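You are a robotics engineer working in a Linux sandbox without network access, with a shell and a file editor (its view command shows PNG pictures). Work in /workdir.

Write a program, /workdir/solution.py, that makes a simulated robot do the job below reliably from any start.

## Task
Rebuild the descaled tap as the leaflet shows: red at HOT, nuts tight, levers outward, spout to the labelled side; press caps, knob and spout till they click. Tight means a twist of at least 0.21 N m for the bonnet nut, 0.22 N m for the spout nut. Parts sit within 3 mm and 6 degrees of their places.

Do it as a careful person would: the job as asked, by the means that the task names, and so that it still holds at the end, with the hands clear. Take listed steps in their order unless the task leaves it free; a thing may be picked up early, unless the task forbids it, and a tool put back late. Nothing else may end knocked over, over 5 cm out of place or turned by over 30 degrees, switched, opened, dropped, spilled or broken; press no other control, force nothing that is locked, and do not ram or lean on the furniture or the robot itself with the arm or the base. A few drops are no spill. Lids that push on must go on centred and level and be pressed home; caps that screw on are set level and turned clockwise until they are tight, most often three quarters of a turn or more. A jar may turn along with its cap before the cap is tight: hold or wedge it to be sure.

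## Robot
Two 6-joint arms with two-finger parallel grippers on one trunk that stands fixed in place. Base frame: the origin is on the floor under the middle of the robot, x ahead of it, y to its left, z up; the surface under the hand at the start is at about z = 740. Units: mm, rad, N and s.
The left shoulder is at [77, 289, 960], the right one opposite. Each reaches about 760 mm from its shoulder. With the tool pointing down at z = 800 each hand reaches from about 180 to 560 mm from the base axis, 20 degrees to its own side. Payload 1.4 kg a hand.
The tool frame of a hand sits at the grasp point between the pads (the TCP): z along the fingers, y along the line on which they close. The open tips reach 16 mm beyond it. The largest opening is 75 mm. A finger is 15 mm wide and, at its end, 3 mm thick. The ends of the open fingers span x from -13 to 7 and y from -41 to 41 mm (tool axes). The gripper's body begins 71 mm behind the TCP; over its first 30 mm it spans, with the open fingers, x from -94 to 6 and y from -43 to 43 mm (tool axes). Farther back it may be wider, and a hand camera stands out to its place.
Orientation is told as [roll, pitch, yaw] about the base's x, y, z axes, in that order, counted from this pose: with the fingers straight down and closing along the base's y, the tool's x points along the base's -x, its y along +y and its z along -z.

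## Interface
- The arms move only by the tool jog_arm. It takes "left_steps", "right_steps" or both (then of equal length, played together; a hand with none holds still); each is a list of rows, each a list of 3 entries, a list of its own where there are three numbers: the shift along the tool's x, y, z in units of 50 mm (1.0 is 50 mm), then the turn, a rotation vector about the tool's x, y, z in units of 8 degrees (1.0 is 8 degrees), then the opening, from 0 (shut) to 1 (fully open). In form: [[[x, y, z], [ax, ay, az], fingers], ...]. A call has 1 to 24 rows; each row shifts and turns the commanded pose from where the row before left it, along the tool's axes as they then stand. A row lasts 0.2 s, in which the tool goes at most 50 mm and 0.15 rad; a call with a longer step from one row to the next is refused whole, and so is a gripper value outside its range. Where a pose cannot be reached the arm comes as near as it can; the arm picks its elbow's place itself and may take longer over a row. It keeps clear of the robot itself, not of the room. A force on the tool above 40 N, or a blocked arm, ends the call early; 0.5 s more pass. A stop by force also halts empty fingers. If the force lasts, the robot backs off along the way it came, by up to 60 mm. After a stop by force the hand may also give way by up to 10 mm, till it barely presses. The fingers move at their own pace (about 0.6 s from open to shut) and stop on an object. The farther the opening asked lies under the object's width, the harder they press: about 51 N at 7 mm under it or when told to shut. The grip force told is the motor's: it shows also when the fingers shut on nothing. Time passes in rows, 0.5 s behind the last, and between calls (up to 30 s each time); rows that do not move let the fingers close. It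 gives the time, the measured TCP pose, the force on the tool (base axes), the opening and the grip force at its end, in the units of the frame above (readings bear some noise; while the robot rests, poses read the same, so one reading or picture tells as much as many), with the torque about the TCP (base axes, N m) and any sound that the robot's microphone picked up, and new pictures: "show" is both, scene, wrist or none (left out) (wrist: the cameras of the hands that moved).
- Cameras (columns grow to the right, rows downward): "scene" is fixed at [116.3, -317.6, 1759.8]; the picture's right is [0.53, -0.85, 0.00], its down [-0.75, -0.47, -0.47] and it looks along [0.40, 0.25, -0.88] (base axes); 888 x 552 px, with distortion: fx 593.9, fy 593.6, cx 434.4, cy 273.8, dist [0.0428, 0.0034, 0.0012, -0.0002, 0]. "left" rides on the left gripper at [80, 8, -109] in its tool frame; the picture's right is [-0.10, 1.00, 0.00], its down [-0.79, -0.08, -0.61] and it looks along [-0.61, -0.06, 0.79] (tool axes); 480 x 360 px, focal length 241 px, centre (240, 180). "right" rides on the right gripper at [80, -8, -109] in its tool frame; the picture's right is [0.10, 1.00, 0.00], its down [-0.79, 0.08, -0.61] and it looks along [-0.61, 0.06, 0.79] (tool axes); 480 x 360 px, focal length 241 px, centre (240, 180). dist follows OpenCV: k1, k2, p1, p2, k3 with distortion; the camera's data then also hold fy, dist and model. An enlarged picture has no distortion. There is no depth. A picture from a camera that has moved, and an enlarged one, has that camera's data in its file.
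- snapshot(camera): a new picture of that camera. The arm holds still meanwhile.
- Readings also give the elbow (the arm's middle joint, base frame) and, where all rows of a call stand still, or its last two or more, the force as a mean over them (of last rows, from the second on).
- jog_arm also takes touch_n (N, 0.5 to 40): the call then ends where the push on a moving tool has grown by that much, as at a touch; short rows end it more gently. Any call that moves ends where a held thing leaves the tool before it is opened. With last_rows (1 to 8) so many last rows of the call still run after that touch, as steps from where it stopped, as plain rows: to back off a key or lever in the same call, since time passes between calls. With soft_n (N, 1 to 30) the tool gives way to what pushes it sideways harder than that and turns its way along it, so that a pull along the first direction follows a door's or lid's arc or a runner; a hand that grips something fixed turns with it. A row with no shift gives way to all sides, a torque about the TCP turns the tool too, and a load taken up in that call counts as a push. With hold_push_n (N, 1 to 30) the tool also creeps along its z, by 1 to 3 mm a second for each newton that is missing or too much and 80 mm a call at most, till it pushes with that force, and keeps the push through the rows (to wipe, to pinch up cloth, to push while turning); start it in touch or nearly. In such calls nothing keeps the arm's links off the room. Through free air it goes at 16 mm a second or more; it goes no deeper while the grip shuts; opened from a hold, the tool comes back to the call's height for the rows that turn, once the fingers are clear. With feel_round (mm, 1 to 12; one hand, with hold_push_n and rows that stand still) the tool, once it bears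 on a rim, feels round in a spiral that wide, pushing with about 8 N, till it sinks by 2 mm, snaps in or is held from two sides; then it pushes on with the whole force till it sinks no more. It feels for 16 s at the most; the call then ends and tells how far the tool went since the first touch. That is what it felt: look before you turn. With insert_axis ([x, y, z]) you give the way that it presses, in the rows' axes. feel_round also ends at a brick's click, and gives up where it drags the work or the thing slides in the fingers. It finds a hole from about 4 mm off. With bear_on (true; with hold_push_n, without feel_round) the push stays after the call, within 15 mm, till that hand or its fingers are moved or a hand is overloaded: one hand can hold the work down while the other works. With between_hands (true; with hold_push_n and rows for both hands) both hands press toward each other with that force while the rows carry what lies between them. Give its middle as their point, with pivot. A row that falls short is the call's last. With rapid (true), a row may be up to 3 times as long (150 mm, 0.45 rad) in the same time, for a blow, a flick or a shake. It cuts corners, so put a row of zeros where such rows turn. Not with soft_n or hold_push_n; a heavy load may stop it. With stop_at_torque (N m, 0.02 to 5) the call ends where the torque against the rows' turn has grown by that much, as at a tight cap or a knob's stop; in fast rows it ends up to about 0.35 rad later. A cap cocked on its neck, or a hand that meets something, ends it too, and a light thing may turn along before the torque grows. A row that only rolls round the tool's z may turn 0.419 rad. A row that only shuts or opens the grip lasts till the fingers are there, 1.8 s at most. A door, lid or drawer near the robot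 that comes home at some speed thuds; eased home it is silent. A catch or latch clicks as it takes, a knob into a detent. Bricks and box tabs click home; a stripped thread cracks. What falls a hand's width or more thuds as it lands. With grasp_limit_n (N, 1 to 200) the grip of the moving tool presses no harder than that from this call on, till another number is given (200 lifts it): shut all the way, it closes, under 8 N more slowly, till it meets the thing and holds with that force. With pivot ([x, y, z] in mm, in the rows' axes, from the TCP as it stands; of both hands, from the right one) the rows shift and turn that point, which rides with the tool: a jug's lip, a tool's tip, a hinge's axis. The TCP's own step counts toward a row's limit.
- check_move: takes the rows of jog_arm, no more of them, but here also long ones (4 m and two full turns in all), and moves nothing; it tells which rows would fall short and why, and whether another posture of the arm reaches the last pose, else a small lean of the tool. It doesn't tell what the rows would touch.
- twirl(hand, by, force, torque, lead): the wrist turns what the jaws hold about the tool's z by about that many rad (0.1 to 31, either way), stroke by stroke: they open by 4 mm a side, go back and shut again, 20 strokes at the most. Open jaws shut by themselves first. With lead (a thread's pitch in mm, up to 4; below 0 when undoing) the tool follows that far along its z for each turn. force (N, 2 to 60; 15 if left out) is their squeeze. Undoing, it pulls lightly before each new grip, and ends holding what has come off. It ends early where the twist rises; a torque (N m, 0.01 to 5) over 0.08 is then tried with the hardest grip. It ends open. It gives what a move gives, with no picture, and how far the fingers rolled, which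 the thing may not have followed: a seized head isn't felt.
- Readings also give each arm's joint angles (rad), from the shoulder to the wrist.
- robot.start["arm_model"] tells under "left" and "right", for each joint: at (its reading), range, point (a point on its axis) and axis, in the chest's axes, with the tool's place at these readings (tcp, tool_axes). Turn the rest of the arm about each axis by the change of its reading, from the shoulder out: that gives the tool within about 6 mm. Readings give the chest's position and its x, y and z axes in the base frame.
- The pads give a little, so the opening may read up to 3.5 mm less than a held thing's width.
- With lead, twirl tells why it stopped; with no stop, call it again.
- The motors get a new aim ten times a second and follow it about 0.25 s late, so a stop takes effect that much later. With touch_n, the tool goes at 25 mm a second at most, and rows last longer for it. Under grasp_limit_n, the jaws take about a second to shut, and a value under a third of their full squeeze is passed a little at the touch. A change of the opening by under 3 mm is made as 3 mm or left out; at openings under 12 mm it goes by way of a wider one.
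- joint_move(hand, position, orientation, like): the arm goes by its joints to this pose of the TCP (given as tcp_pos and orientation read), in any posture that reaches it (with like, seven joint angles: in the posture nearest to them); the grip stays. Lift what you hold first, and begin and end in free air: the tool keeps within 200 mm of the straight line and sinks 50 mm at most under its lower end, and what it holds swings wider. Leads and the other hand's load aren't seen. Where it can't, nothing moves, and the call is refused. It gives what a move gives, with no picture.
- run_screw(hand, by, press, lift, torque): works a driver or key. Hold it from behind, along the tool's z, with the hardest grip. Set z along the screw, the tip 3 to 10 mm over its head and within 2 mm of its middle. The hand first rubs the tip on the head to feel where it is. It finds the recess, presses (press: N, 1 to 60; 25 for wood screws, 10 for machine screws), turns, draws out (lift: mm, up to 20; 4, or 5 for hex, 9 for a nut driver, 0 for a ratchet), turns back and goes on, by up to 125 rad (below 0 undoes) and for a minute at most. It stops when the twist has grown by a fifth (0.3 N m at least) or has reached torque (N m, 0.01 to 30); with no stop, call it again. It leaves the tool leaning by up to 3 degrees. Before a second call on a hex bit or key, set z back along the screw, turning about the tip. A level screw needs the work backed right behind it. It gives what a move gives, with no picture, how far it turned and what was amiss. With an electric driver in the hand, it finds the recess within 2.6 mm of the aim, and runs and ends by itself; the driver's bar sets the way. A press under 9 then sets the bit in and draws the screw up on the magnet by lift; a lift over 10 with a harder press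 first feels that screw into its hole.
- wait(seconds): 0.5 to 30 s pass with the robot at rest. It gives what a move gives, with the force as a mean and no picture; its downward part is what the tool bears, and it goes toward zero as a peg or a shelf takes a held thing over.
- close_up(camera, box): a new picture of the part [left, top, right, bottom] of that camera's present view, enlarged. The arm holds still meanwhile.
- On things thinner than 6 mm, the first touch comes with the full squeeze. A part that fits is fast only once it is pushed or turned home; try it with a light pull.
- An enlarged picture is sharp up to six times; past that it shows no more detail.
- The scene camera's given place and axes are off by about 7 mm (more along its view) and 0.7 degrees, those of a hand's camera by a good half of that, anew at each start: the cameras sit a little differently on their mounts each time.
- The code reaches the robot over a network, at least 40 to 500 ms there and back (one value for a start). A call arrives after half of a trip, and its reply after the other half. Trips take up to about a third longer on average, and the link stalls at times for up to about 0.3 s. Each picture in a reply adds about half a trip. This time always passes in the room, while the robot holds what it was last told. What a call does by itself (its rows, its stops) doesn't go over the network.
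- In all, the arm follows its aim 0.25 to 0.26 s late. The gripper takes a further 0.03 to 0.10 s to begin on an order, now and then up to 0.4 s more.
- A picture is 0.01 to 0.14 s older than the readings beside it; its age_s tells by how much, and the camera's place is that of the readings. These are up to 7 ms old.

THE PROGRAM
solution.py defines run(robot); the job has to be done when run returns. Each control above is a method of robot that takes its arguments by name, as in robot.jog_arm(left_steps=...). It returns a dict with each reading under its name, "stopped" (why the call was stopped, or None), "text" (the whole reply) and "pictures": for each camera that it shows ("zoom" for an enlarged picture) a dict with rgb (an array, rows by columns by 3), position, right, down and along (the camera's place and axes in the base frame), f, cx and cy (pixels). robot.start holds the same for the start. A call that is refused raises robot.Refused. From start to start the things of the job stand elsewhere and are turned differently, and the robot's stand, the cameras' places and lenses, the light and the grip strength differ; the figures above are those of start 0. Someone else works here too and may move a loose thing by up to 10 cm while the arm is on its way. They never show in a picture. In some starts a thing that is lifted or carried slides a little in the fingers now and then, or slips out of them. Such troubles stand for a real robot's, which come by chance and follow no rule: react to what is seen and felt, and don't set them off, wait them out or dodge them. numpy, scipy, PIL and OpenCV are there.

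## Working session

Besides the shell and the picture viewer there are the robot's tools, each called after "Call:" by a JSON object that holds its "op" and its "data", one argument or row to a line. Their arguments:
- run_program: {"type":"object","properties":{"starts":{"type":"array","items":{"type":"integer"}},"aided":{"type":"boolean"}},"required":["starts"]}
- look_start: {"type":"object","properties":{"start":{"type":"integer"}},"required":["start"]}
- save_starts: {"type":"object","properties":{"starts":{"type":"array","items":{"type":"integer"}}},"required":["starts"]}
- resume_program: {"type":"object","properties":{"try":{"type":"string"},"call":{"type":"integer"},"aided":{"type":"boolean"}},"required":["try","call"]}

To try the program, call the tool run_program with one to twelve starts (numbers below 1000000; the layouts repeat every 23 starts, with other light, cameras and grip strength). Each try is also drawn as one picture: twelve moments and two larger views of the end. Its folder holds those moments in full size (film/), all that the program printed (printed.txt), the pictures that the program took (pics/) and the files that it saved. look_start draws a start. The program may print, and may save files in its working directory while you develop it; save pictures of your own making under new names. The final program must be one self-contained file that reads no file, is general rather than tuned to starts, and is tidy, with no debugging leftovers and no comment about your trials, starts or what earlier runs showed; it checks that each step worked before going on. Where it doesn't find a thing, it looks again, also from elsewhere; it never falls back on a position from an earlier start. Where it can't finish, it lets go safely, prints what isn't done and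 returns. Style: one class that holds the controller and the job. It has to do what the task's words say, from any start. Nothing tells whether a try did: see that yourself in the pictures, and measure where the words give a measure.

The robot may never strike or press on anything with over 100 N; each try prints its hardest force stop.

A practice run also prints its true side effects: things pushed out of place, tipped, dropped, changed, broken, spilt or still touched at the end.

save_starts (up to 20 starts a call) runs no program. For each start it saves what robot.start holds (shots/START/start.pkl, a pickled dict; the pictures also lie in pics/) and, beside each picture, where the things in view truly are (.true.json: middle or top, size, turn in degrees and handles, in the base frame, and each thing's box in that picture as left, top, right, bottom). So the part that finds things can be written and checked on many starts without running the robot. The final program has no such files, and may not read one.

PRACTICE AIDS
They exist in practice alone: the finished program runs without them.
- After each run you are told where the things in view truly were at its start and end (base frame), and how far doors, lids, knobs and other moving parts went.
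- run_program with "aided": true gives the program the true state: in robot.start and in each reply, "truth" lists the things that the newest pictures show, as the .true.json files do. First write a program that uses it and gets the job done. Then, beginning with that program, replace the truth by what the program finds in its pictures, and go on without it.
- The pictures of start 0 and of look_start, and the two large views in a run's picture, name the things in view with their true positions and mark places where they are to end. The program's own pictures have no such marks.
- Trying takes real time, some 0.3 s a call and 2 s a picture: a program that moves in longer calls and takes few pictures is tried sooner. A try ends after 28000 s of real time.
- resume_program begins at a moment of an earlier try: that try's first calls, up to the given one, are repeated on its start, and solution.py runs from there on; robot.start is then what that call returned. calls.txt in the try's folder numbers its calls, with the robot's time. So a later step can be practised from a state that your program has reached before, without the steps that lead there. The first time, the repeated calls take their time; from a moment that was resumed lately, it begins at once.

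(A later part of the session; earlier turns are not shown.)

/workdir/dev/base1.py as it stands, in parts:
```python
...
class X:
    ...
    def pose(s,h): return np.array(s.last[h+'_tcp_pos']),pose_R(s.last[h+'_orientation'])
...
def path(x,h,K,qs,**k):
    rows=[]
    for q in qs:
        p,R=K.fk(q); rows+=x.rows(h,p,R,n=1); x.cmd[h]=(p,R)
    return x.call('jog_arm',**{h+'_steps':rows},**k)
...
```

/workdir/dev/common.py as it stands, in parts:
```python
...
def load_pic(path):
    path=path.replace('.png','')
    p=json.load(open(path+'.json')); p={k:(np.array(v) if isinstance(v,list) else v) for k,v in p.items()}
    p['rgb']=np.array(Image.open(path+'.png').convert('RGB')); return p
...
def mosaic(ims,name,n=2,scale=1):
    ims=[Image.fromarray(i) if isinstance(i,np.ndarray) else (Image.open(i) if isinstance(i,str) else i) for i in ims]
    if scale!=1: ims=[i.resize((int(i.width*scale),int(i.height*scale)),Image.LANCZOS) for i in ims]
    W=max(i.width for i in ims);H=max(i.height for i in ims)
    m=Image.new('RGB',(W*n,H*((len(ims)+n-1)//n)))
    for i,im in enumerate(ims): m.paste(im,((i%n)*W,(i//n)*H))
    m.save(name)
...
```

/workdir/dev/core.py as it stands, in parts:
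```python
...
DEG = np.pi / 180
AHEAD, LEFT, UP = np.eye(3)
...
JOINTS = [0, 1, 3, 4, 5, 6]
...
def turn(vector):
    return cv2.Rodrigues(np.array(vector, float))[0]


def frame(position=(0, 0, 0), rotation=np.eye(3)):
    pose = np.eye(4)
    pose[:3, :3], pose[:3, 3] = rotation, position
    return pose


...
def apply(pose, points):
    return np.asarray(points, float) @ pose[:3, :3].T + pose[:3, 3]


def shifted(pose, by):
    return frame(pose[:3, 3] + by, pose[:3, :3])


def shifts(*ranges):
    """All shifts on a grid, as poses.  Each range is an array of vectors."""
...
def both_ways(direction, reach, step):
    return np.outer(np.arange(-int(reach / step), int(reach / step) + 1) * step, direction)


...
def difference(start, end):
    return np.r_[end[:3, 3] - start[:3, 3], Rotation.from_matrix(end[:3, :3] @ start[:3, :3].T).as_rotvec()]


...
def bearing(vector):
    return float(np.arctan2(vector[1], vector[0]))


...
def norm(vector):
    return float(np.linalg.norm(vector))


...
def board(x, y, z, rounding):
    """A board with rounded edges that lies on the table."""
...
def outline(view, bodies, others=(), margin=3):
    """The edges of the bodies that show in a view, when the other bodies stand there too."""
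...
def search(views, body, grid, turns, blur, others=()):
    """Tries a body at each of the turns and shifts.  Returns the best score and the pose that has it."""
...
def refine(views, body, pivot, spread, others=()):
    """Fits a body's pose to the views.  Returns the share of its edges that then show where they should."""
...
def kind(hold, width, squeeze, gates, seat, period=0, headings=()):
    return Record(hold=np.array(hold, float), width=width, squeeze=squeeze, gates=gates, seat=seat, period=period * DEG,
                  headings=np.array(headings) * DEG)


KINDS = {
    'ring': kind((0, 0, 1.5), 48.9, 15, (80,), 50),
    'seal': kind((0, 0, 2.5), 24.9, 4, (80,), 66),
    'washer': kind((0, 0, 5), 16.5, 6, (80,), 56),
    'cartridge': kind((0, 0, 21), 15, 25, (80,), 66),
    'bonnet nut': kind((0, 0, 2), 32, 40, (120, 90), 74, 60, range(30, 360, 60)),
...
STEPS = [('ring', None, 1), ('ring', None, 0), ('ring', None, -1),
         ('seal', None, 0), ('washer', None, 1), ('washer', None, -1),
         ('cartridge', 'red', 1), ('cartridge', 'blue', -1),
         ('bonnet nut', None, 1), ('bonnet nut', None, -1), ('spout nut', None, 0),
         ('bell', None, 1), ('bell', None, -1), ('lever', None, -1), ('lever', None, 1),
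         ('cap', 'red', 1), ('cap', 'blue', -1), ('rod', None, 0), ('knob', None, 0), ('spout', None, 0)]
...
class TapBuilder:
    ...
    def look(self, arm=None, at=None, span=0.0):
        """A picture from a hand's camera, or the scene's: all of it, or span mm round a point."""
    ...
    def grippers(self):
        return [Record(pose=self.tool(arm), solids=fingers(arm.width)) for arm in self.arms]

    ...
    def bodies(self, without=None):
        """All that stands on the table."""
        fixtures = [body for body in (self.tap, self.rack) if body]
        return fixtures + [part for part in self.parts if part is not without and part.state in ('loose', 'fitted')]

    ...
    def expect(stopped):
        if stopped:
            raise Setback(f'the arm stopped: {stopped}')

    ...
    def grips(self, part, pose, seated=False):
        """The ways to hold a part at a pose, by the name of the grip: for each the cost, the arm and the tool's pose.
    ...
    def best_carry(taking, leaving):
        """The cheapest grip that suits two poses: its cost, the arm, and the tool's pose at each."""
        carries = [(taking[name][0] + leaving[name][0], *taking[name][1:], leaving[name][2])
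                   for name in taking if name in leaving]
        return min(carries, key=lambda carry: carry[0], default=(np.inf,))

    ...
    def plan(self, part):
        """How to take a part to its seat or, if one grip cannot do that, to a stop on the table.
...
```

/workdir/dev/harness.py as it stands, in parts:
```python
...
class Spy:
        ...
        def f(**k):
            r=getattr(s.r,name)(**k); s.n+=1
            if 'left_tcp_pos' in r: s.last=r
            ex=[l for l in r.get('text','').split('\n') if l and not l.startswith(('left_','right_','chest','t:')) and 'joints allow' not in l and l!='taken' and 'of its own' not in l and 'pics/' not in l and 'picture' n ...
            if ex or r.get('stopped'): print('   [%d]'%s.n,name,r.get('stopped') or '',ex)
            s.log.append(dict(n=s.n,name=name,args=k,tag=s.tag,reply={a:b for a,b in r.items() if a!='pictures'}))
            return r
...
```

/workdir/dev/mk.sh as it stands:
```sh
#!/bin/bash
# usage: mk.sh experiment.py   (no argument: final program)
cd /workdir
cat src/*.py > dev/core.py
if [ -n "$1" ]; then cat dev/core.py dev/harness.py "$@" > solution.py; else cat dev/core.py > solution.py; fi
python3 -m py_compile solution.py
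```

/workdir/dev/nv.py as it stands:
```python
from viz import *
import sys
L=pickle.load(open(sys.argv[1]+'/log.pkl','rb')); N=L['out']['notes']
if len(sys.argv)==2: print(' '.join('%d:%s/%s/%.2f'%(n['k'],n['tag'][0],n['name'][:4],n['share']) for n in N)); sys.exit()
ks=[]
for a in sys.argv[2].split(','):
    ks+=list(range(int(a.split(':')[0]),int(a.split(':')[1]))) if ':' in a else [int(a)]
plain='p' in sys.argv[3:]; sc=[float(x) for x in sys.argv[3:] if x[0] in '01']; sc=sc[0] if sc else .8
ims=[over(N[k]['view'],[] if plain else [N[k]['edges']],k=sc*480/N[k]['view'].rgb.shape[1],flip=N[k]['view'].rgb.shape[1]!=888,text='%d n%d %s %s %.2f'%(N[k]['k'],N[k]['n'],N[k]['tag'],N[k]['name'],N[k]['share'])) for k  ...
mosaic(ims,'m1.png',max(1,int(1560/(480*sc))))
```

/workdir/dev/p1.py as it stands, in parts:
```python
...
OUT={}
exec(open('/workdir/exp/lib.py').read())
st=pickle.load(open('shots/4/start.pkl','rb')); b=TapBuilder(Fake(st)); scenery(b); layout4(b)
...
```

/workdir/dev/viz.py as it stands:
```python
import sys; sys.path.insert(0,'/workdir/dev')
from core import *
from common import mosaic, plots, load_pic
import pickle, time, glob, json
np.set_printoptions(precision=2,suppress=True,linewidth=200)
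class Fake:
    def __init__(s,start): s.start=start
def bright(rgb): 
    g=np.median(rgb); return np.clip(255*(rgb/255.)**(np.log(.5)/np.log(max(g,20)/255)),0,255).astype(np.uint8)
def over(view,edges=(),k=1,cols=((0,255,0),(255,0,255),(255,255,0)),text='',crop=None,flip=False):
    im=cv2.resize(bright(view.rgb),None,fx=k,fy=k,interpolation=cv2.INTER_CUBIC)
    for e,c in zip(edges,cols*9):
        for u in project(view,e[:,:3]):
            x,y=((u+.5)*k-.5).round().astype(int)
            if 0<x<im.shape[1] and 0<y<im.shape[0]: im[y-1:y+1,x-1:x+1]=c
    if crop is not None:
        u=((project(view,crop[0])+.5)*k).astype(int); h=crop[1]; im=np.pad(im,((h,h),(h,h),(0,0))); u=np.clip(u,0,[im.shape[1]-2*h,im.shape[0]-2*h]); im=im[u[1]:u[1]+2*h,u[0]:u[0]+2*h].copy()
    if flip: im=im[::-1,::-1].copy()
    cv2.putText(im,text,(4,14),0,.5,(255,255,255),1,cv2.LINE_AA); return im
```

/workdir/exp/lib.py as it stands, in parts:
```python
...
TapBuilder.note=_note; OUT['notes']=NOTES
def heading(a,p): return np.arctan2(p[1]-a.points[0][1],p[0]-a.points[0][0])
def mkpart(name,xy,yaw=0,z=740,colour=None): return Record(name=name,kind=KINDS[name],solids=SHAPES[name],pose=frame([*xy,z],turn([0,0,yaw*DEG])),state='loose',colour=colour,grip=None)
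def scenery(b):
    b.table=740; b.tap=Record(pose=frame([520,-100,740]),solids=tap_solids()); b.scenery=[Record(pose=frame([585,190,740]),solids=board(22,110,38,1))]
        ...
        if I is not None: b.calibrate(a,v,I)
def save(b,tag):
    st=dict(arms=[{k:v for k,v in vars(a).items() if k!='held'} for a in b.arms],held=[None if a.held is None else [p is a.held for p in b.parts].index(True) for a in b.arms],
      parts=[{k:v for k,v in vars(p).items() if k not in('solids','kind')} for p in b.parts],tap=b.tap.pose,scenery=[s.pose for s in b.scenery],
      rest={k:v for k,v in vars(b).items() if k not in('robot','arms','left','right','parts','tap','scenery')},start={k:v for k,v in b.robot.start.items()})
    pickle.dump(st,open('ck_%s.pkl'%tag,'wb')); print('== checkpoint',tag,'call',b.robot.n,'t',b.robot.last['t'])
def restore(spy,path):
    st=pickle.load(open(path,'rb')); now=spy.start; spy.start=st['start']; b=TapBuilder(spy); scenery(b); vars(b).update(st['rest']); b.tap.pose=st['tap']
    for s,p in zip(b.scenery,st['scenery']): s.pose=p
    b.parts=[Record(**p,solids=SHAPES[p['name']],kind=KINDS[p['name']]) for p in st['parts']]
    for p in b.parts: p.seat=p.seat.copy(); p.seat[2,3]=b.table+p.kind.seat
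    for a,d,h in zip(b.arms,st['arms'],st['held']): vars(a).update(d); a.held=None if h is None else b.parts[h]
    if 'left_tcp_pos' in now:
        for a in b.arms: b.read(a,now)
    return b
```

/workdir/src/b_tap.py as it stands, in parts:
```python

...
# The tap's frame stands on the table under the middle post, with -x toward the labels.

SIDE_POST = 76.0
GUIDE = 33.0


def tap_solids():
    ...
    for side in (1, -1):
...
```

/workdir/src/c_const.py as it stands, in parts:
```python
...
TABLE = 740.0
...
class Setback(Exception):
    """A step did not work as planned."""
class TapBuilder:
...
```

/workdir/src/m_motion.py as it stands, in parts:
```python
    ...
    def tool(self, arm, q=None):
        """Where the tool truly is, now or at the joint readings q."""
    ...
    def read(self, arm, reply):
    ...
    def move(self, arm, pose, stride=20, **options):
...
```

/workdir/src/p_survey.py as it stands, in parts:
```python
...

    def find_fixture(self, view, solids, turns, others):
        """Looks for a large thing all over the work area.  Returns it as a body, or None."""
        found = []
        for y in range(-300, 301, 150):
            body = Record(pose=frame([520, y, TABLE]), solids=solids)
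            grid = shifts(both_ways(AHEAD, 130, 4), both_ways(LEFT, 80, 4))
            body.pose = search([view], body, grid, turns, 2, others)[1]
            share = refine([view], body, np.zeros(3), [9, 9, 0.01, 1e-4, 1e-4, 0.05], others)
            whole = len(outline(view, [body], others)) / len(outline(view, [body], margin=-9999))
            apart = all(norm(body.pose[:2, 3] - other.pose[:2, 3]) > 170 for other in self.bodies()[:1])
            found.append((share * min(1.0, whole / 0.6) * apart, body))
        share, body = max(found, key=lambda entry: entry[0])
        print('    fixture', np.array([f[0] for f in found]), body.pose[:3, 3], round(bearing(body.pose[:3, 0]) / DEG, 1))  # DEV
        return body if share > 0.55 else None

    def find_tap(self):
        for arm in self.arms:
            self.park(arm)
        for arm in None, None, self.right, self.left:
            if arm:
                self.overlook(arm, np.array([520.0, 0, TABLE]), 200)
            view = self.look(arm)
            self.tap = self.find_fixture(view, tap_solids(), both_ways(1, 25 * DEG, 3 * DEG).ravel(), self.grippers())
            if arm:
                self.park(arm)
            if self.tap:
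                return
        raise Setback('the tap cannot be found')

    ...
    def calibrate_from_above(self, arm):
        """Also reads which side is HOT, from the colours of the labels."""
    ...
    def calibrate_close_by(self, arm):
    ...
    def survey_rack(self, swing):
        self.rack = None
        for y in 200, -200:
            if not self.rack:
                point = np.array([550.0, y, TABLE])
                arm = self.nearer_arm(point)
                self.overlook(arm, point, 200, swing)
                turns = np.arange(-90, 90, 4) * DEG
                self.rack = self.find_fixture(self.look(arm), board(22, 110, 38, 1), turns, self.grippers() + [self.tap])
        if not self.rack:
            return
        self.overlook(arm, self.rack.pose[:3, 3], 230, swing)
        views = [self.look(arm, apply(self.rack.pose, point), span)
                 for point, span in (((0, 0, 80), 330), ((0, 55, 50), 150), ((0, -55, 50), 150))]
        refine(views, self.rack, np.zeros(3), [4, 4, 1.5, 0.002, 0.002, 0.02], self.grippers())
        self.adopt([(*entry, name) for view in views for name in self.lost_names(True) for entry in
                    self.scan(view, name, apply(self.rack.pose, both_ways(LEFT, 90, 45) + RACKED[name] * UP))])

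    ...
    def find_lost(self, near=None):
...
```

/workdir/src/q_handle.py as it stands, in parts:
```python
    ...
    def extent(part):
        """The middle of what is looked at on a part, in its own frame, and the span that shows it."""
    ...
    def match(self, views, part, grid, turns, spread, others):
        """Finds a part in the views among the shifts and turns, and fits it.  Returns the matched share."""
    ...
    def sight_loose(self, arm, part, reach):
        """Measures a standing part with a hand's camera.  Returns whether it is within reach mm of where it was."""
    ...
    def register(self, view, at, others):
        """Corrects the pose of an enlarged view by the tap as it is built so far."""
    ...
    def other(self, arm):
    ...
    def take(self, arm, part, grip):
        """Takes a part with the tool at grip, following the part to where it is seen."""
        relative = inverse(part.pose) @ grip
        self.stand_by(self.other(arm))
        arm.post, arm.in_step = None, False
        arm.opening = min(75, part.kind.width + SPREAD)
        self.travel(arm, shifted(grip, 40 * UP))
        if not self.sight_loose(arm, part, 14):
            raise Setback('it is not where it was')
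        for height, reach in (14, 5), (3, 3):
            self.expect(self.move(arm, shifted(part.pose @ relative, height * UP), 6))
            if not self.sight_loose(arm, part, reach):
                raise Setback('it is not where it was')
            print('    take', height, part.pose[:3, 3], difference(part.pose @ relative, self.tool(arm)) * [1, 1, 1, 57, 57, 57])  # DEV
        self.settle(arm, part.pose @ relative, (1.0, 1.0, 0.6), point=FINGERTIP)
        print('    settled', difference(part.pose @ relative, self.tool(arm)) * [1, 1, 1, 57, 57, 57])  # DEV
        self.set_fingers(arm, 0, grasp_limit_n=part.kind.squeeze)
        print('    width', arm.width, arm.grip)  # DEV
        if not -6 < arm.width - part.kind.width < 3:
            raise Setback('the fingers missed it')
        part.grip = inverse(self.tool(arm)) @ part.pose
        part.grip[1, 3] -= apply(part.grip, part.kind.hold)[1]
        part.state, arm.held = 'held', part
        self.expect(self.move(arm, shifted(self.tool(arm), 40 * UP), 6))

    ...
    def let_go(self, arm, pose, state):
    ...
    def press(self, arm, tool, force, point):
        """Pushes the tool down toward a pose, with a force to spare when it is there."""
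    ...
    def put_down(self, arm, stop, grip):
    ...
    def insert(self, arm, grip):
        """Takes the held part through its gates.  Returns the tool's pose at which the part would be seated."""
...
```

```bash
cd /workdir && python3 - <<'E'
p='src/p_survey.py'; s=open(p).read()
a=s.index('    def find_fixture('); b=s.index('    def find_tap(')
s=s[:a]+'''    def find_fixture(self, arm, solids, turns):
        """Looks for a large thing all over the work area, then checks it close up.  Returns it as a body, or None."""
        view, others, leads = self.look(arm), self.grippers() + self.bodies()[:1], []
        level, grid = [9, 9, 0.01, 1e-4, 1e-4, 0.05], shifts(both_ways(AHEAD, 130, 4), both_ways(LEFT, 80, 4))
        for y in range(-300, 301, 150):
            body = Record(pose=frame([520, y, TABLE]), solids=solids)
            body.pose = search([view], body, grid, turns, 2, others)[1]
            share = refine([view], body, np.zeros(3), level, others)
            whole = len(outline(view, [body], others)) / len(outline(view, [body], margin=-9999))
            if not self.tap or norm(body.pose[:2, 3] - self.tap.pose[:2, 3]) > 170:
                leads.append((share * min(1.0, whole / 0.6), body))
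        for _, body in sorted(leads, key=lambda lead: -lead[0])[:2]:
            view = self.look(arm, body.pose[:3, 3] + 30 * UP, 280)
            refine([view], body, np.zeros(3), level, others)
            share = refine([view], Record(**vars(body)), np.zeros(3), [9, 9, 9, 0.02, 0.02, 0.02], others)
            print('    fixture', np.array([f[0] for f in leads]), body.pose[:3, 3], round(bearing(body.pose[:3, 0]) / DEG, 1), '%.2f' % share)  # DEV
            if share > 0.58:
                return body
        return None

'''+s[b:]
s=s.replace('''            view = self.look(arm)
            self.tap = self.find_fixture(view, tap_solids(), both_ways(1, 25 * DEG, 3 * DEG).ravel(), self.grippers())
''','''            self.tap = self.find_fixture(arm, tap_solids(), both_ways(1, 25 * DEG, 3 * DEG).ravel())
''').replace("for arm in None, None, self.right","for arm in None, self.right")
s=s.replace('''                turns = np.arange(-90, 90, 4) * DEG
                self.rack = self.find_fixture(self.look(arm), board(22, 110, 38, 1), turns, self.grippers() + [self.tap])
''','''                self.rack = self.find_fixture(arm, rack_solids(), np.arange(-90, 90, 4) * DEG)
''')
open(p,'w').write(s)
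p='src/b_tap.py'; s=open(p).read()
s+='''

def rack_solids():
    return board(22, 110, 38, 1)
'''
open(p,'w').write(s)
p='src/q_handle.py'; s=open(p).read()
s=s.replace('''        if not self.sight_loose(arm, part, 14):
            raise Setback('it is not where it was')
        for height, reach in (14, 5), (3, 3):
            self.expect(self.move(arm, shifted(part.pose @ relative, height * UP), 6))
            if not self.sight_loose(arm, part, reach):
                raise Setback('it is not where it was')
''','''        for height, reach in (40, 16), (14, 5), (3, 3):
            if height < 40:
                self.expect(self.move(arm, shifted(part.pose @ relative, height * UP), 6))
            if not self.sight_loose(arm, part, reach):
                part.state = 'lost'
                raise Setback('it is not where it was')
''')
open(p,'w').write(s)
E
cat > src/r_job.py <<'E'

    # ------------------------------------------------------------------------------------------------------------ the job

    def prepare(self):
        self.find_tap()
        for arm in self.right, self.left:
            self.calibrate_from_above(arm)
        self.hot_side = 1 if self.hot_side >= 0 else -1
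        self.find_lost()
        for arm in self.left, self.right:
            self.calibrate_close_by(arm)

    def seat(self, name, post):
        side = post * self.hot_side
        place = [GUIDE if name in ('rod', 'knob') else 0, side * SIDE_POST, KINDS[name].seat]
        return self.tap.pose @ frame(place, turn((np.pi if name == 'spout' else side * np.pi / 2) * UP))

    def choose(self, name, colour, seat):
        """Of the loose parts of a kind, the one that is easiest to take to a seat."""
        parts = [part for part in self.parts if (part.name, part.colour, part.state) == (name, colour, 'loose')]
        if not parts:
            raise Setback('it cannot be found')
        seating = self.grips(parts[0], seat, True)
        part = min(parts, key=lambda part: (self.best_carry(self.grips(part, part.pose), seating)[0], part.pose[0, 3]))
        part.seat = seat
        return part
E
python3 - <<'E'
p='/workdir/exp/lib.py'; s=open(p).read()
a=s.index('def heading('); b=s.index('def save(')
s=s[:a]+s[b:]
s=s.replace("scenery=[s.pose for s in b.scenery]","rack=b.rack.pose").replace("'tap','scenery')","'tap','rack')")
s=s.replace("scenery(b); vars(b).update(st['rest']); b.tap.pose=st['tap']\n    for s,p in zip(b.scenery,st['scenery']): s.pose=p\n","vars(b).update(st['rest']); b.tap=Record(pose=st['tap'],solids=tap_solids()); b.rack=Record(pose=st['rack'],solids=rack_solids())\n")
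s=s.replace("    for p in b.parts: p.seat=p.seat.copy(); p.seat[2,3]=b.table+p.kind.seat\n","    for p in b.parts:\n        if p.seat is not None:\n            p.seat=p.seat.copy(); p.seat[2,3]=TABLE+p.kind.seat\n            if p.state=='fitted': p.pose=p.seat\n")
open(p,'w').write(s)
E
cat > exp/e4.py <<'E'
def bring(b,name,colour,post):
    for k in range(6):
        p=b.choose(name,colour,b.seat(name,post)); a,g1,g2,stop=b.plan(p); print('##',p.name,post,a.name,'relay' if stop is not None else '','tilt',round(np.arccos(-g1[2,2])/DEG))
        try: b.take(a,p,g1)
        except Setback as e:
            print(e)
            if p.state!='lost': raise
            b.find_lost(p.pose[:3,3]); continue
        if stop is None: return a,p,g2
        b.put_down(a,stop,g2)
def fit_simple(b,step):
    a,p,g2=bring(b,*step)
    seated=b.insert(a,g2)
    if p.name!='washer':
        b.move(a,shifted(seated,1*UP),4); print('    left',difference(seated,b.tool(a))*[1,1,1,57,57,57],a.force)
        b.press(a,seated,3,p.seat[:3,3]); print('    pressed',difference(seated,b.tool(a))*[1,1,1,57,57,57],a.force)
    b.let_go(a,p.seat,'fitted'); check(b,a,p)
def check(b,a,p):
    at=apply(p.seat,b.extent(p)[0]); p.state='loose'
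    V=[b.look(e,at,80) for e in (a,b.other(a))]
    for v in V: b.register(v,at,b.grippers()+[p])
    if p.name!='washer':
        s=b.match(V,p,shifts(np.outer(np.arange(-8,32,.5),UP)),[0],[1,1,2,.02,.02,.05 if p.kind.period else 1e-4],b.grippers()+b.bodies(p)); print('    check',difference(p.seat,p.pose)*[1,1,1,57,57,57],'%.2f'%s)
    p.state='fitted'; p.pose=p.seat
E
cat > exp/m.py <<'E'
def main(spy):
    b=TapBuilder(spy); b.prepare(); print('hot',b.hot_side)
    save(b,'cal')
    for i,step in enumerate(STEPS[:8]):
        fit_simple(b,step); save(b,str(i))
E
dev/mk.sh exp/lib.py exp/e4.py exp/m.py
```

```text
(no output)
```

Call:
{"op": "run_program", "data": {
  "starts": [4]
}}

```text
start 4: the program ran to its end; ended at 509 s after 204 calls; force stops 0; side effects: none; picture: runs/014_start4/film.png
truly, at the start (base frame, mm): trim ring middle [406.0, -224.0, 744.0], turned -99.0 degrees; trim ring middle [378.0, -322.0, 744.0], turned -89.0 degrees; trim ring middle [421.0, -468.0, 744.0], turned -68.0 degrees; seat washer middle [407.0, 106.0, 745.0], turned -110.0 degrees; red cartridge middle [585.0, 220.0, 791.0], turned -90.0 degrees; valve bell middle [456.0, -318.0, 761.0], turned -94.0 degrees; tap lever middle [654.0, -234.0, 746.0], turned -107.0 degrees; seat washer middle [395.0, 159.0, 745.0], turned -57.0 degrees; blue cartridge middle [585.0, 275.0, 791.0], turned -90.0 degrees; valve bell middle [466.0, -394.0, 761.0], turned -99.0 degrees; tap lever middle [647.0, -447.0, 746.0], turned -127.0 degrees; spout seal middle [421.0, 46.0, 745.0], turned -59.0 degrees; lift rod middle [585.0, 165.0, 785.0], turned -90.0 degrees; bonnet nut middle [490.0, 169.0, 747.0], turned -106.0 degrees; red index cap middle [553.0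, -404.0, 746.0], turned -92.0 degrees; bonnet nut middle [437.0, 271.0, 747.0], turned -120.0 degrees
truly, at the end (base frame, mm): trim ring middle [428.0, -89.0, 744.0], turned -121.0 degrees; trim ring middle [520.0, -24.0, 794.0], turned -53.0 degrees; trim ring middle [421.0, -468.0, 744.0], turned -68.0 degrees; seat washer middle [407.0, 106.0, 745.0], turned -110.0 degrees; red cartridge middle [585.0, 220.0, 791.0], turned -90.0 degrees; valve bell middle [456.0, -318.0, 761.0], turned -94.0 degrees; tap lever middle [654.0, -234.0, 746.0], turned -107.0 degrees; seat washer middle [395.0, 159.0, 745.0], turned -57.0 degrees; blue cartridge middle [585.0, 275.0, 791.0], turned -90.0 degrees; valve bell middle [466.0, -394.0, 761.0], turned -99.0 degrees; tap lever middle [647.0, -447.0, 746.0], turned -127.0 degrees; spout seal middle [421.0, 46.0, 745.0], turned -59.0 degrees; lift rod middle [585.0, 165.0, 785.0], turned -90.0 degrees; bonnet nut middle [490.0, 169.0, 747.0], turned -106.0 degrees; red index cap middle [553.0, -404.0, 746.0], turned -92.0 degrees; blue index cap middle [533.0, -327.0, 746.0], turned -83.0 degrees
18 t 352.9
## ring 1 right  tilt 20
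    take 40 [ 373.58 -328.07  739.47] [ 0.14  3.5  39.15  0.26 -0.    1.21]
    take 14 [ 374.31 -328.55  740.12] [-0.08  1.6  12.54  0.28 -0.27  0.44]
    take 3 [ 374.5  -328.48  740.36] [-1.12  1.28  3.    0.23 -0.06  0.35]
    settled [-0.17 -0.44  0.07 -0.07  0.22 -0.18]
    width 47.7 14.1
    held cam [-1.61  0.86 -3.8 ] grip change [-0.56 -0.44  1.83 -0.06  0.59  0.  ] 0.89
    line_up 80 [  0.03  -0.11 -10.11  -0.1   -0.54   0.  ]
    held cam [-3.49 -0.57 -3.  ] grip change [ 1.85  1.33 -1.59  0.49 -0.95 -0.  ] 0.95
    line_up 80 [ 0.31  0.54  0.16 -0.17  0.8  -0.01]
    gate 80 sunk 0.3 [-3.1 -1.8  0. ]
    left [-1.17 -1.14  3.44 -0.08 -0.12 -0.03] [-2.1 -1.3  0.2]
    pressed [-1.45 -1.34 -1.74 -0.27  0.17 -0.03] [2.1 0.8 5.4]
    check [ 0.19 -0.05  0.21 -0.52  0.76  0.  ] 0.86
== checkpoint 0 call 156 t 420.8
## ring 0 right  tilt 14
    take 40 [ 401.36 -230.44  739.24] [-1.56  2.13 39.7  -0.58  0.03  0.18]
    take 14 [ 402.35 -230.45  740.11] [ 0.38  1.39 15.52 -0.19 -0.21  0.17]
    take 3 [ 402.38 -230.41  740.4 ] [ 2.    2.21  3.66  0.04 -0.26  0.2 ]
    settled [-0.4   0.9   0.04 -0.05  0.11  0.08]
    width 47.4 14.0
    held cam [-1.76 -0.17 -1.53] grip change [ 1.15  0.64  0.25  0.16 -0.58  0.  ] 0.97
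    line_up 80 [ -2.6    2.02 -12.46  -0.34   0.89   0.  ]
    held cam [-0.54 -2.91 -1.31] grip change [ 0.59  0.54  0.54  0.54 -3.64  0.01] 0.73
    line_up 80 [-3.79  1.37 -1.07 -0.78  4.35  0.04]
    held cam [-2.03 -1.79 -3.2 ] grip change [ 0.66  0.06  0.23  3.14 -3.77 -0.03] 0.90
    line_up 80 [ 0.48 -1.3   0.6  -2.94  2.95  0.02]
   [202] jog_arm stopped in row 7 (right hand): the held thing left the tool; the commanded pose is now the measured one ['stopped in row 7 (right hand): the held thing left the tool; the commanded pose is now the measured one']
    held cam [ 3.42 -2.84  1.28] grip change [ 1.93  0.81 -3.35 -0.52  1.41  0.  ] 0.44
Traceback (most recent call last):
  File "solution.py", line 1370, in run
    try: main(spy)
         ~~~~^^^^^
  File "solution.py", line 1426, in main
    fit_simple(b,step); save(b,str(i))
    ~~~~~~~~~~^^^^^^^^
  File "solution.py", line 1410, in fit_simple
    seated=b.insert(a,g2)
  File "solution.py", line 1322, in insert
    height = self.line_up(arm, grip, gate)
  File "solution.py", line 1295, in line_up
    raise Setback('it cannot be seen in the hand')
<run_path>.Setback: it cannot be seen in the hand
calls 204 sim t 508.0 real 426 cpu 126
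```

```bash
cd /workdir && head -48 runs/014_start4/printed.txt | cut -c1-150; python3 dev/nv.py runs/014_start4; sed -n 168,204p runs/014_start4/calls.txt | cut -c1-60 | tr '\n' ';'
```

```text
    fixture [0.39 0.8  0.33 0.38 0.26] [ 516.83 -105.27  740.  ] 0.4 0.93
    tap seen 0.78 [ -4.07 -10.79  -2.53]
    tap seen 0.81 [-2.72  2.2   0.46]
    tap seen 0.79 [-0.93 -1.79 -3.75]
    tap seen 0.82 [-4.95  0.59 -4.57]
    tap seen 0.85 [-1.58  1.81 -2.48]
    tap seen 0.77 [1.86 0.02 4.72]
    fixture [0.2  0.97 0.46] [574.42 186.05 740.  ] -0.2 0.98
    found cartridge red [574.  216.5 765.1] 0 1.67
    found rod  [575.3 161.2 739.9] 0 1.55
    found cartridge blue [572.4 106.7 764.7] 0 1.04
    found cap red [ 550.2 -408.7  739.3] 0 1.82
    found washer  [387.  154.5 740.5] 0 1.81
    found bonnet nut  [425.7 267.2 740.2] 0 1.78
    found bonnet nut  [481.3 168.9 738.4] 14 1.78
    found washer  [399.5 101.9 740.1] 0 1.78
    found seal  [418.1  38.9 741.3] 0 1.74
    found lever  [ 664.9 -431.4  743.5] -128 1.72
    found cap blue [ 528.4 -331.7  739.3] 0 1.69
    found lever  [ 666.5 -215.2  742.7] -108 1.68
    found ring  [ 373.7 -326.9  739.1] 0 1.67
    found ring  [ 415.6 -473.1  739.9] 0 1.61
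    found ring  [ 400.8 -229.   738.7] 0 1.60
    found knob  [ 668.4 -382.2  741.4] 0 1.57
    found spout nut  [ 518.5 -482.2  739.9] 0 1.52
    found bell  [ 451.2 -323.3  740.6] 0 1.50
    found bell  [ 461.1 -398.9  740.5] 0 1.46
    fixture [0.43 0.2 ] [612.04 195.52 740.  ] 7.5 0.53
    fixture [0.43 0.2 ] [647.69 351.33 740.  ] -70.9 0.44
    fixture [0. 0.] [540. 230. 740.] -6.0 0.00
    fixture [0. 0.] [547.9  299.14 740.  ] -6.9 0.00
    fixture [0.21 0.95 0.46] [573.69 193.53 740.  ] 0.4 0.97
    tap seen 0.87 [ 0.05  1.07 -0.02]
    tap seen 0.84 [ 0.54 -0.43  2.8 ]
    tap seen 0.89 [-0.84  0.79  0.43]
    tap seen 0.87 [ 0.53  1.58 -1.77]
    tap seen 0.81 [ 2.86 -0.17 -0.9 ]
    tap seen 0.92 [ 1.55 -2.    0.31]
    tap seen 0.86 [ 0.58 -0.57  0.31]
    tap seen 0.79 [ 0.76 -1.11  0.79]
hot 1
== checkpoint cal call 118 t 352.9
## ring 1 right  tilt 20
    take 40 [ 373.58 -328.07  739.47] [ 0.14  3.5  39.15  0.26 -0.    1.21]
    take 14 [ 374.31 -328.55  740.12] [-0.08  1.6  12.54  0.28 -0.27  0.44]
    take 3 [ 374.5  -328.48  740.36] [-1.12  1.28  3.    0.23 -0.06  0.35]
    settled [-0.17 -0.44  0.07 -0.07  0.22 -0.18]
    width 47.7 14.1
0:m/ring/0.92 1:m/ring/0.93 2:m/ring/0.97 3:r/tap/0.89 4:r/tap/0.95 5:m/ring/0.89 6:m/ring/0.89 7:r/tap/0.91 8:r/tap/0.91 9:m/ring/0.95 10:m/ring/0.95 11:r/tap/0.89 12:r/tap/0.95 13:m/ring/0.86 14:m/ring/0.86 15:m/ring/0.89 16:m/ring/0.95 17:m/ring/0.94 18:r/ring/0.91 19:r/ring/0.96 20:m/ring/0.97 21:m/ring/0.97 22:r/ring/0.90 23:r/ring/0.96 24:m/ring/0.73 25:m/ring/0.73 26:r/ring/0.86 27:r/ring/0.96 28:m/ring/0.90 29:m/ring/0.90 30:r/ring/0.42 31:r/ring/0.93 32:m/ring/0.44 33:m/ring/0.44
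168 448.7 s jog_arm;169 454.4 s jog_arm;170 454.6 s close_up;171 455.0 s close_up;172 457.0 s jog_arm;173 458.8 s jog_arm;174 460.8 s jog_arm;175 462.6 s jog_arm;176 464.3 s jog_arm;177 466.0 s jog_arm;178 467.8 s jog_arm;179 469.6 s jog_arm;180 471.5 s jog_arm;181 471.7 s close_up;182 472.1 s close_up;183 474.3 s jog_arm;184 476.0 s jog_arm;185 477.8 s jog_arm;186 479.7 s jog_arm;187 481.4 s jog_arm;188 483.2 s jog_arm;189 485.0 s jog_arm;190 487.1 s jog_arm;191 488.9 s jog_arm;192 489.2 s close_up;193 489.6 s close_up;194 491.7 s jog_arm;195 493.5 s jog_arm;196 495.3 s jog_arm;197 497.5 s jog_arm;198 499.5 s jog_arm;199 501.9 s jog_arm;200 503.6 s jog_arm;201 505.5 s jog_arm;202 508.0 s jog_arm;203 508.2 s close_up;204 508.6 s close_up;
```

```bash
cd /workdir && python3 dev/nv.py runs/014_start4 17,20,24,28,32,2,21,25,29,33 .64
```

```text
(no output)
```

View /workdir/m1.png

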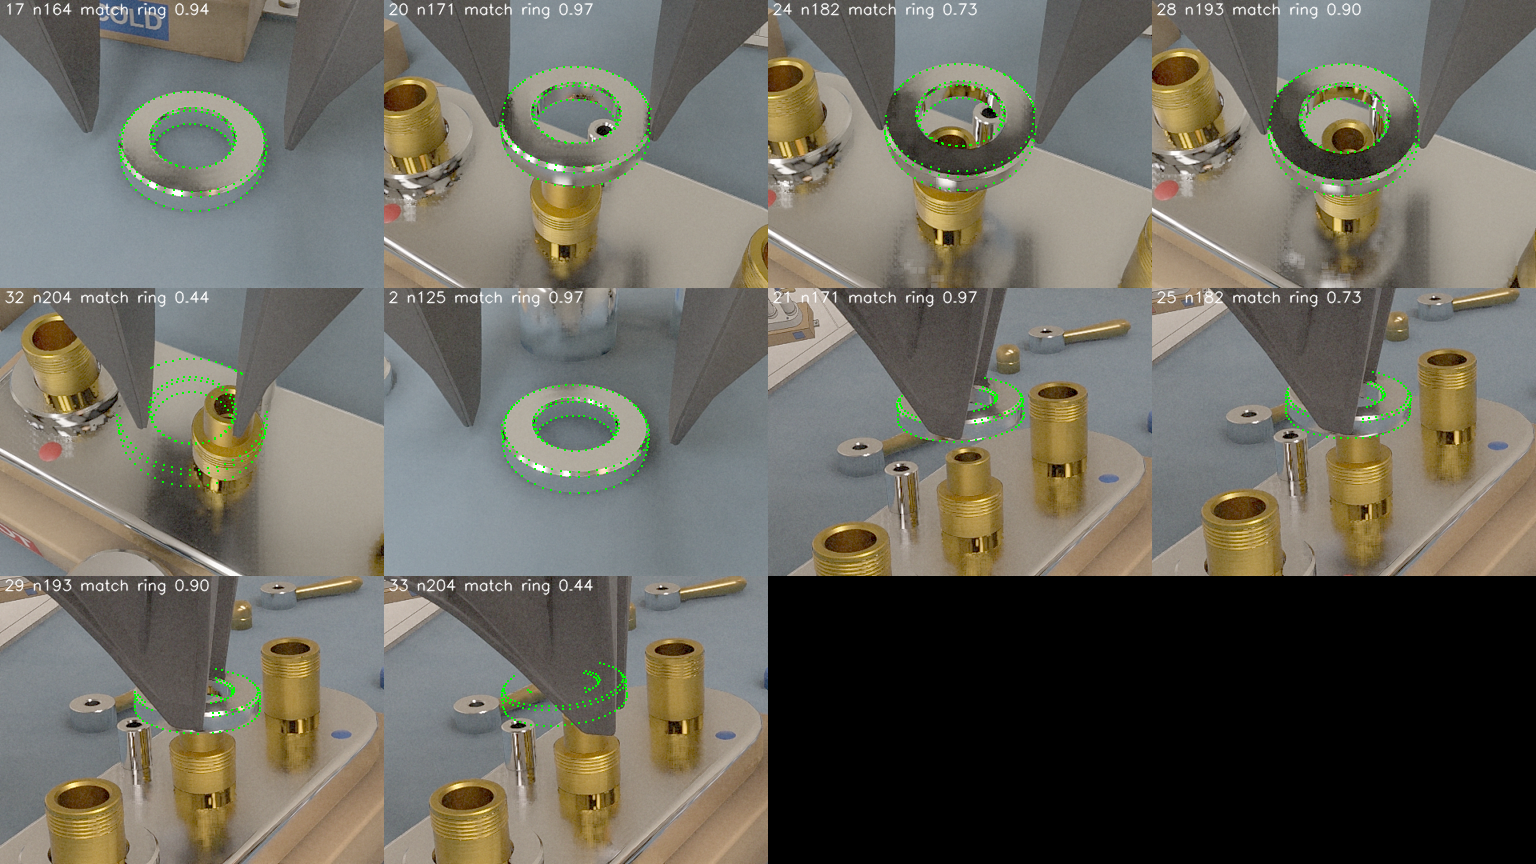

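```bash
cd /workdir && cat > dev/lg.py <<'E'
from viz import *
import sys
L=pickle.load(open(sys.argv[1]+'/log.pkl','rb')); a,z=map(int,sys.argv[2].split(':')); h=sys.argv[3] if len(sys.argv)>3 else 'right'
q0=None
for e in L['log']:
    r=e['reply']
    if a<=e['n']<=z and h+'_tcp_pos' in r and e['name']!='close_up':
        q=np.array(r[h+'_joint angles'])[JOINTS]; 
        print(e['n'],e['name'][:4],len(e['args'].get(h+'_steps',[])),np.array(r[h+'_tcp_pos']).round(1),(np.array(r[h+'_orientation'])/DEG).round(1),'dq',None if q0 is None else ((q-q0)*1000).round().astype(int),'w',r[h+'_width'],r[h+'_grasp_force'],'F',np.array(r[h+'_contact_force']).round().astype(int),'Tz',r[h+'_wrist_torque'][2]); q0=q
E
python3 dev/lg.py runs/014_start4 165:202; python3 dev/lg.py runs/014_start4 130:152
```

```text
165 jog_ 5 [ 404.6 -220.3  762. ] [ -1.4 -17.2  13.3] dq None w 64.8 0.0 F [0 0 0] Tz 0.02
166 jog_ 5 [ 405.2 -221.3  761.5] [ -1.5 -17.3  13.2] dq [-2  0  2 -5  2  2] w 64.8 0.1 F [1 0 0] Tz 0.04
167 jog_ 3 [ 405.2 -221.1  761.5] [ -1.5 -17.4  13.2] dq [ 0  0  0  0  0 -2] w 47.4 14.0 F [0 0 0] Tz -0.04
168 jog_ 8 [ 405.6 -220.7  805.9] [ -1.5 -17.7  13.2] dq [   0 -120  -42  157    0    2] w 47.4 13.6 F [ 1  0 -3] Tz -0.01
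169 jog_ 24 [521.6 -93.1 857.3] [ -1.3 -17.7  24.2] dq [  192   476 -1021   544    -4    -2] w 47.4 14.5 F [-1  0  1] Tz -0.03
172 jog_ 4 [520.8 -92.9 849.5] [ -1.2 -17.2  23.8] dq [  0  14   3 -10   0   9] w 47.4 13.8 F [-3 -2  0] Tz 0.05
173 jog_ 5 [523.5 -90.3 851.5] [ -0.7 -18.   23.7] dq [ 0  0 -3 -9 -7  2] w 47.4 14.0 F [0 0 1] Tz 0.04
174 jog_ 6 [514.7 -91.  842.2] [ -0.6 -16.1  24. ] dq [ 6  6 23  5 -1  0] w 47.4 13.4 F [-2  0 -1] Tz 0.01
175 jog_ 5 [515.7 -91.  842.7] [ -1.4 -16.3  24.7] dq [ 3  0 -2 -1 10 -9] w 47.4 13.5 F [ 1  0 -1] Tz 0.02
176 jog_ 5 [518.3 -95.2 841.4] [ -1.6 -16.5  24.5] dq [-9  0  5 -9  3 -5] w 47.0 12.4 F [ 1 -1 -1] Tz 0.02
177 jog_ 5 [519.2 -95.9 840.8] [ -1.6 -16.6  24. ] dq [-1  0  4 -5  0  7] w 47.0 12.7 F [ 4  2 -1] Tz 0.01
178 jog_ 5 [519.2 -94.6 840.3] [ -1.3 -16.8  23.3] dq [ 0 -2  3 -7  0 12] w 47.0 12.3 F [-1 -1  0] Tz 0.01
179 jog_ 5 [523.6 -92.5 847.4] [ -1.4 -18.   23.5] dq [  1  -5 -14   0   0  -4] w 47.0 12.5 F [-1 -1  0] Tz -0.01
180 jog_ 5 [522.7 -93.7 846.7] [ -1.4 -17.8  23.7] dq [-1  0  2  3  0 -3] w 47.0 12.0 F [-1 -1  1] Tz 0.03
183 jog_ 5 [521.  -91.1 849.8] [ -0.2 -14.1  23.6] dq [   0   78 -166  149  -22    0] w 47.0 13.0 F [-6 -3  0] Tz 0.06
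184 jog_ 5 [520.  -90.4 843.4] [ -0.2 -13.3  23.6] dq [  0  23 -17  10   0   2] w 47.0 12.2 F [1 0 0] Tz 0.03
185 jog_ 5 [518.2 -91.1 844.6] [ -0.1 -12.9  23.6] dq [ 0 -2 -2  9 -2  0] w 47.0 12.2 F [-3 -2 -1] Tz -0.01
186 jog_ 5 [520.1 -90.9 846.3] [  0.  -13.2  23.4] dq [-2  2 -7  1  0  1] w 47.0 12.3 F [-1  0  0] Tz -0.04
187 jog_ 5 [519.8 -89.9 845.3] [  0.  -13.1  23.1] dq [ 2  2 -2  0  0  7] w 47.0 12.1 F [2 0 0] Tz -0.02
188 jog_ 5 [518.4 -89.9 841.7] [  0.2 -12.7  23.2] dq [ 0  5  4 -1 -3 -1] w 47.0 12.5 F [-3 -1 -1] Tz 0.01
189 jog_ 5 [527.7 -86.4 851.9] [  0.  -14.9  23.5] dq [  1   0 -37  -2   3  -4] w 47.0 12.9 F [1 0 0] Tz 0.0
190 jog_ 7 [521.4 -90.6 842.9] [ -0.3 -12.8  24.5] dq [ -1  14   7  17   0 -17] w 47.0 11.0 F [-1 -1 -1] Tz 0.03
191 jog_ 5 [519.8 -90.3 843.8] [ -0.2 -12.5  23.8] dq [ 0  0 -5 11  0 10] w 47.0 11.8 F [ 0  0 -1] Tz 0.0
194 jog_ 5 [522.2 -90.8 848.3] [-1.7 -9.1 24. ] dq [   7  145 -295  211   26    4] w 47.0 11.0 F [-5 -3  0] Tz 0.07
195 jog_ 5 [518.1 -91.  842.5] [-1.3 -7.9 23.9] dq [ 0  7  9  4 -7  1] w 47.0 11.7 F [4 2 1] Tz 0.0
196 jog_ 5 [526.8 -86.7 853.1] [ -0.9 -10.5  23.7] dq [ -2   0 -44  -2  -5   2] w 47.0 11.6 F [-2 -2  0] Tz 0.01
197 jog_ 7 [527.2 -88.1 848.5] [-0.9 -9.7 23.8] dq [ -4  40 -61  35  -2  -3] w 47.0 12.2 F [-4 -2 -1] Tz 0.0
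198 jog_ 6 [518.5 -94.8 837.4] [-0.9 -6.3 23.7] dq [ -3  31 -14  42   0  -6] w 47.0 13.2 F [ 0  0 -1] Tz -0.02
199 jog_ 7 [520.1 -92.1 843.8] [-0.5 -7.1 23.8] dq [  0   4 -37  17  -7   0] w 47.0 12.0 F [-2  0  0] Tz -0.02
200 jog_ 5 [520.7 -90.9 843.2] [-0.4 -7.3 23.8] dq [ 2  5 -7 -2 -1  2] w 47.0 12.5 F [3 2 0] Tz -0.03
201 jog_ 5 [529.4 -87.2 854.5] [ -0.4 -10.1  23.7] dq [  0  10 -64   9   0   2] w 47.0 12.6 F [-2 -1  0] Tz 0.0
202 jog_ 7 [521.4 -90.2 842.8] [-0.6 -7.3 23.5] dq [  1  34 -21  37   5   5] w 30.3 0.0 F [-1  0  0] Tz 0.03
130 jog_ 5 [ 377.1 -324.4  763.9] [ -2.  -23.3  -3. ] dq None w 65.1 0.2 F [-1  0 -1] Tz 0.02
131 jog_ 5 [ 377.3 -324.5  764. ] [ -2.  -23.3  -3.3] dq [-1 -2  0  0  0  3] w 65.1 0.1 F [0 0 0] Tz -0.03
132 jog_ 5 [ 377.  -324.5  763.8] [ -1.9 -23.3  -3.6] dq [0 2 0 0 0 5] w 65.1 0.1 F [-1  1  0] Tz -0.04
133 jog_ 5 [ 375.1 -325.3  763.2] [ -1.9 -23.1  -3.7] dq [-4  0  3  0  0 -1] w 65.1 0.1 F [-1  0  0] Tz 0.01
134 jog_ 3 [ 375.4 -325.4  763.5] [ -1.9 -23.1  -3.7] dq [ 0 -2  0  0  0  0] w 47.7 14.1 F [-1  0  1] Tz 0.0
135 jog_ 8 [ 380.1 -325.7  805.9] [ -1.9 -24.1  -3.6] dq [   0 -138  -49  167    0   -2] w 47.7 13.3 F [ 0  0 -4] Tz -0.02
136 jog_ 15 [ 487.  -208.   895.7] [ -1.6 -24.   12.3] dq [ 286  222 -722  505   -2    9] w 47.7 13.6 F [-3 -2 -2] Tz -0.02
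137 jog_ 15 [517.4 -14.  857.8] [ -1.3 -23.4  31.6] dq [ 344  487 -665  188   -2    5] w 47.7 13.7 F [ 0 -1  1] Tz -0.02
140 jog_ 3 [517.8 -13.5 849.3] [ -1.7 -23.8  31.7] dq [  2   0  35 -42   7   0] w 47.7 13.7 F [ 5  3 -1] Tz 0.03
141 jog_ 5 [518.1 -13.6 848.2] [ -1.8 -23.9  31.8] dq [ 0  0  7 -7  0 -2] w 47.7 14.1 F [-1 -1  1] Tz -0.05
142 jog_ 5 [518.7 -14.7 848.3] [ -2.1 -23.9  32. ] dq [ 0  0 -2  2  6 -2] w 47.7 13.7 F [-1 -1  0] Tz -0.01
143 jog_ 5 [518.  -14.6 848. ] [ -2.  -23.7  32. ] dq [ 0  0  0  2 -2 -1] w 47.7 13.7 F [-2 -2 -1] Tz 0.0
144 jog_ 5 [517.3 -15.  848.2] [ -1.9 -23.5  31.9] dq [-2 -2  0  3 -4  0] w 47.7 13.5 F [-3 -2  0] Tz 0.02
145 jog_ 5 [518.4 -14.7 849.3] [ -1.7 -23.8  31.8] dq [ 0  0 -3  2 -1  1] w 47.7 14.1 F [-1  0 -1] Tz 0.01
146 jog_ 5 [517.9 -15.2 848.6] [ -1.6 -23.6  31.7] dq [-2  0  1  0 -2  2] w 47.7 14.1 F [ 0  1 -1] Tz -0.01
149 jog_ 6 [517.3 -16.  845.4] [ -1.6 -23.3  31.6] dq [ 0  5  4 -2  0  0] w 47.7 14.0 F [-3 -2  0] Tz -0.01
150 jog_ 9 [516.5 -15.5 819.2] [ -1.6 -22.8  31.6] dq [  0  32  45 -68   0   2] w 47.7 14.0 F [-2 -1  0] Tz 0.01
151 jog_ 5 [516.2 -16.1 813.7] [ -1.6 -22.4  31.6] dq [ 0 10 -2 -5  0 -2] w 47.7 14.2 F [2 1 5] Tz -0.05
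152 jog_ 1 [517.1 -16.7 815.6] [ -1.7 -22.6  31.6] dq [-1 -3  2  0  0  0] w 47.7 14.3 F [-4 -2 -1] Tz -0.01
```

```bash
cd /workdir && ls runs/014_start4/pics | grep png | head -24 | tr '\n' ' '; python3 - <<'E'
import sys; sys.path.insert(0,'dev')
from viz import *
F=sorted(glob.glob('runs/014_start4/pics/*.png'))
L=[f for f in F if 11<=F.index(f)<=15]+F[37:41]+F[43:48]
mosaic([over(Record(rgb=load_pic(f)['rgb']),k=.64,flip=True,text=f[-14:]) for f in L],'m1.png',5)
E
```

```text
000_left.png 000_right.png 000_scene.png 009_scene.png 010_zoom.png 015_right.png 018_right.png 021_right.png 028_left.png 031_left.png 034_left.png 036_left.png 037_zoom.png 040_zoom.png 041_zoom.png 042_zoom.png 045_zoom.png 048_zoom.png 051_zoom.png 054_zoom.png 057_zoom.png 060_zoom.png 062_zoom.png 065_zoom.png 
```

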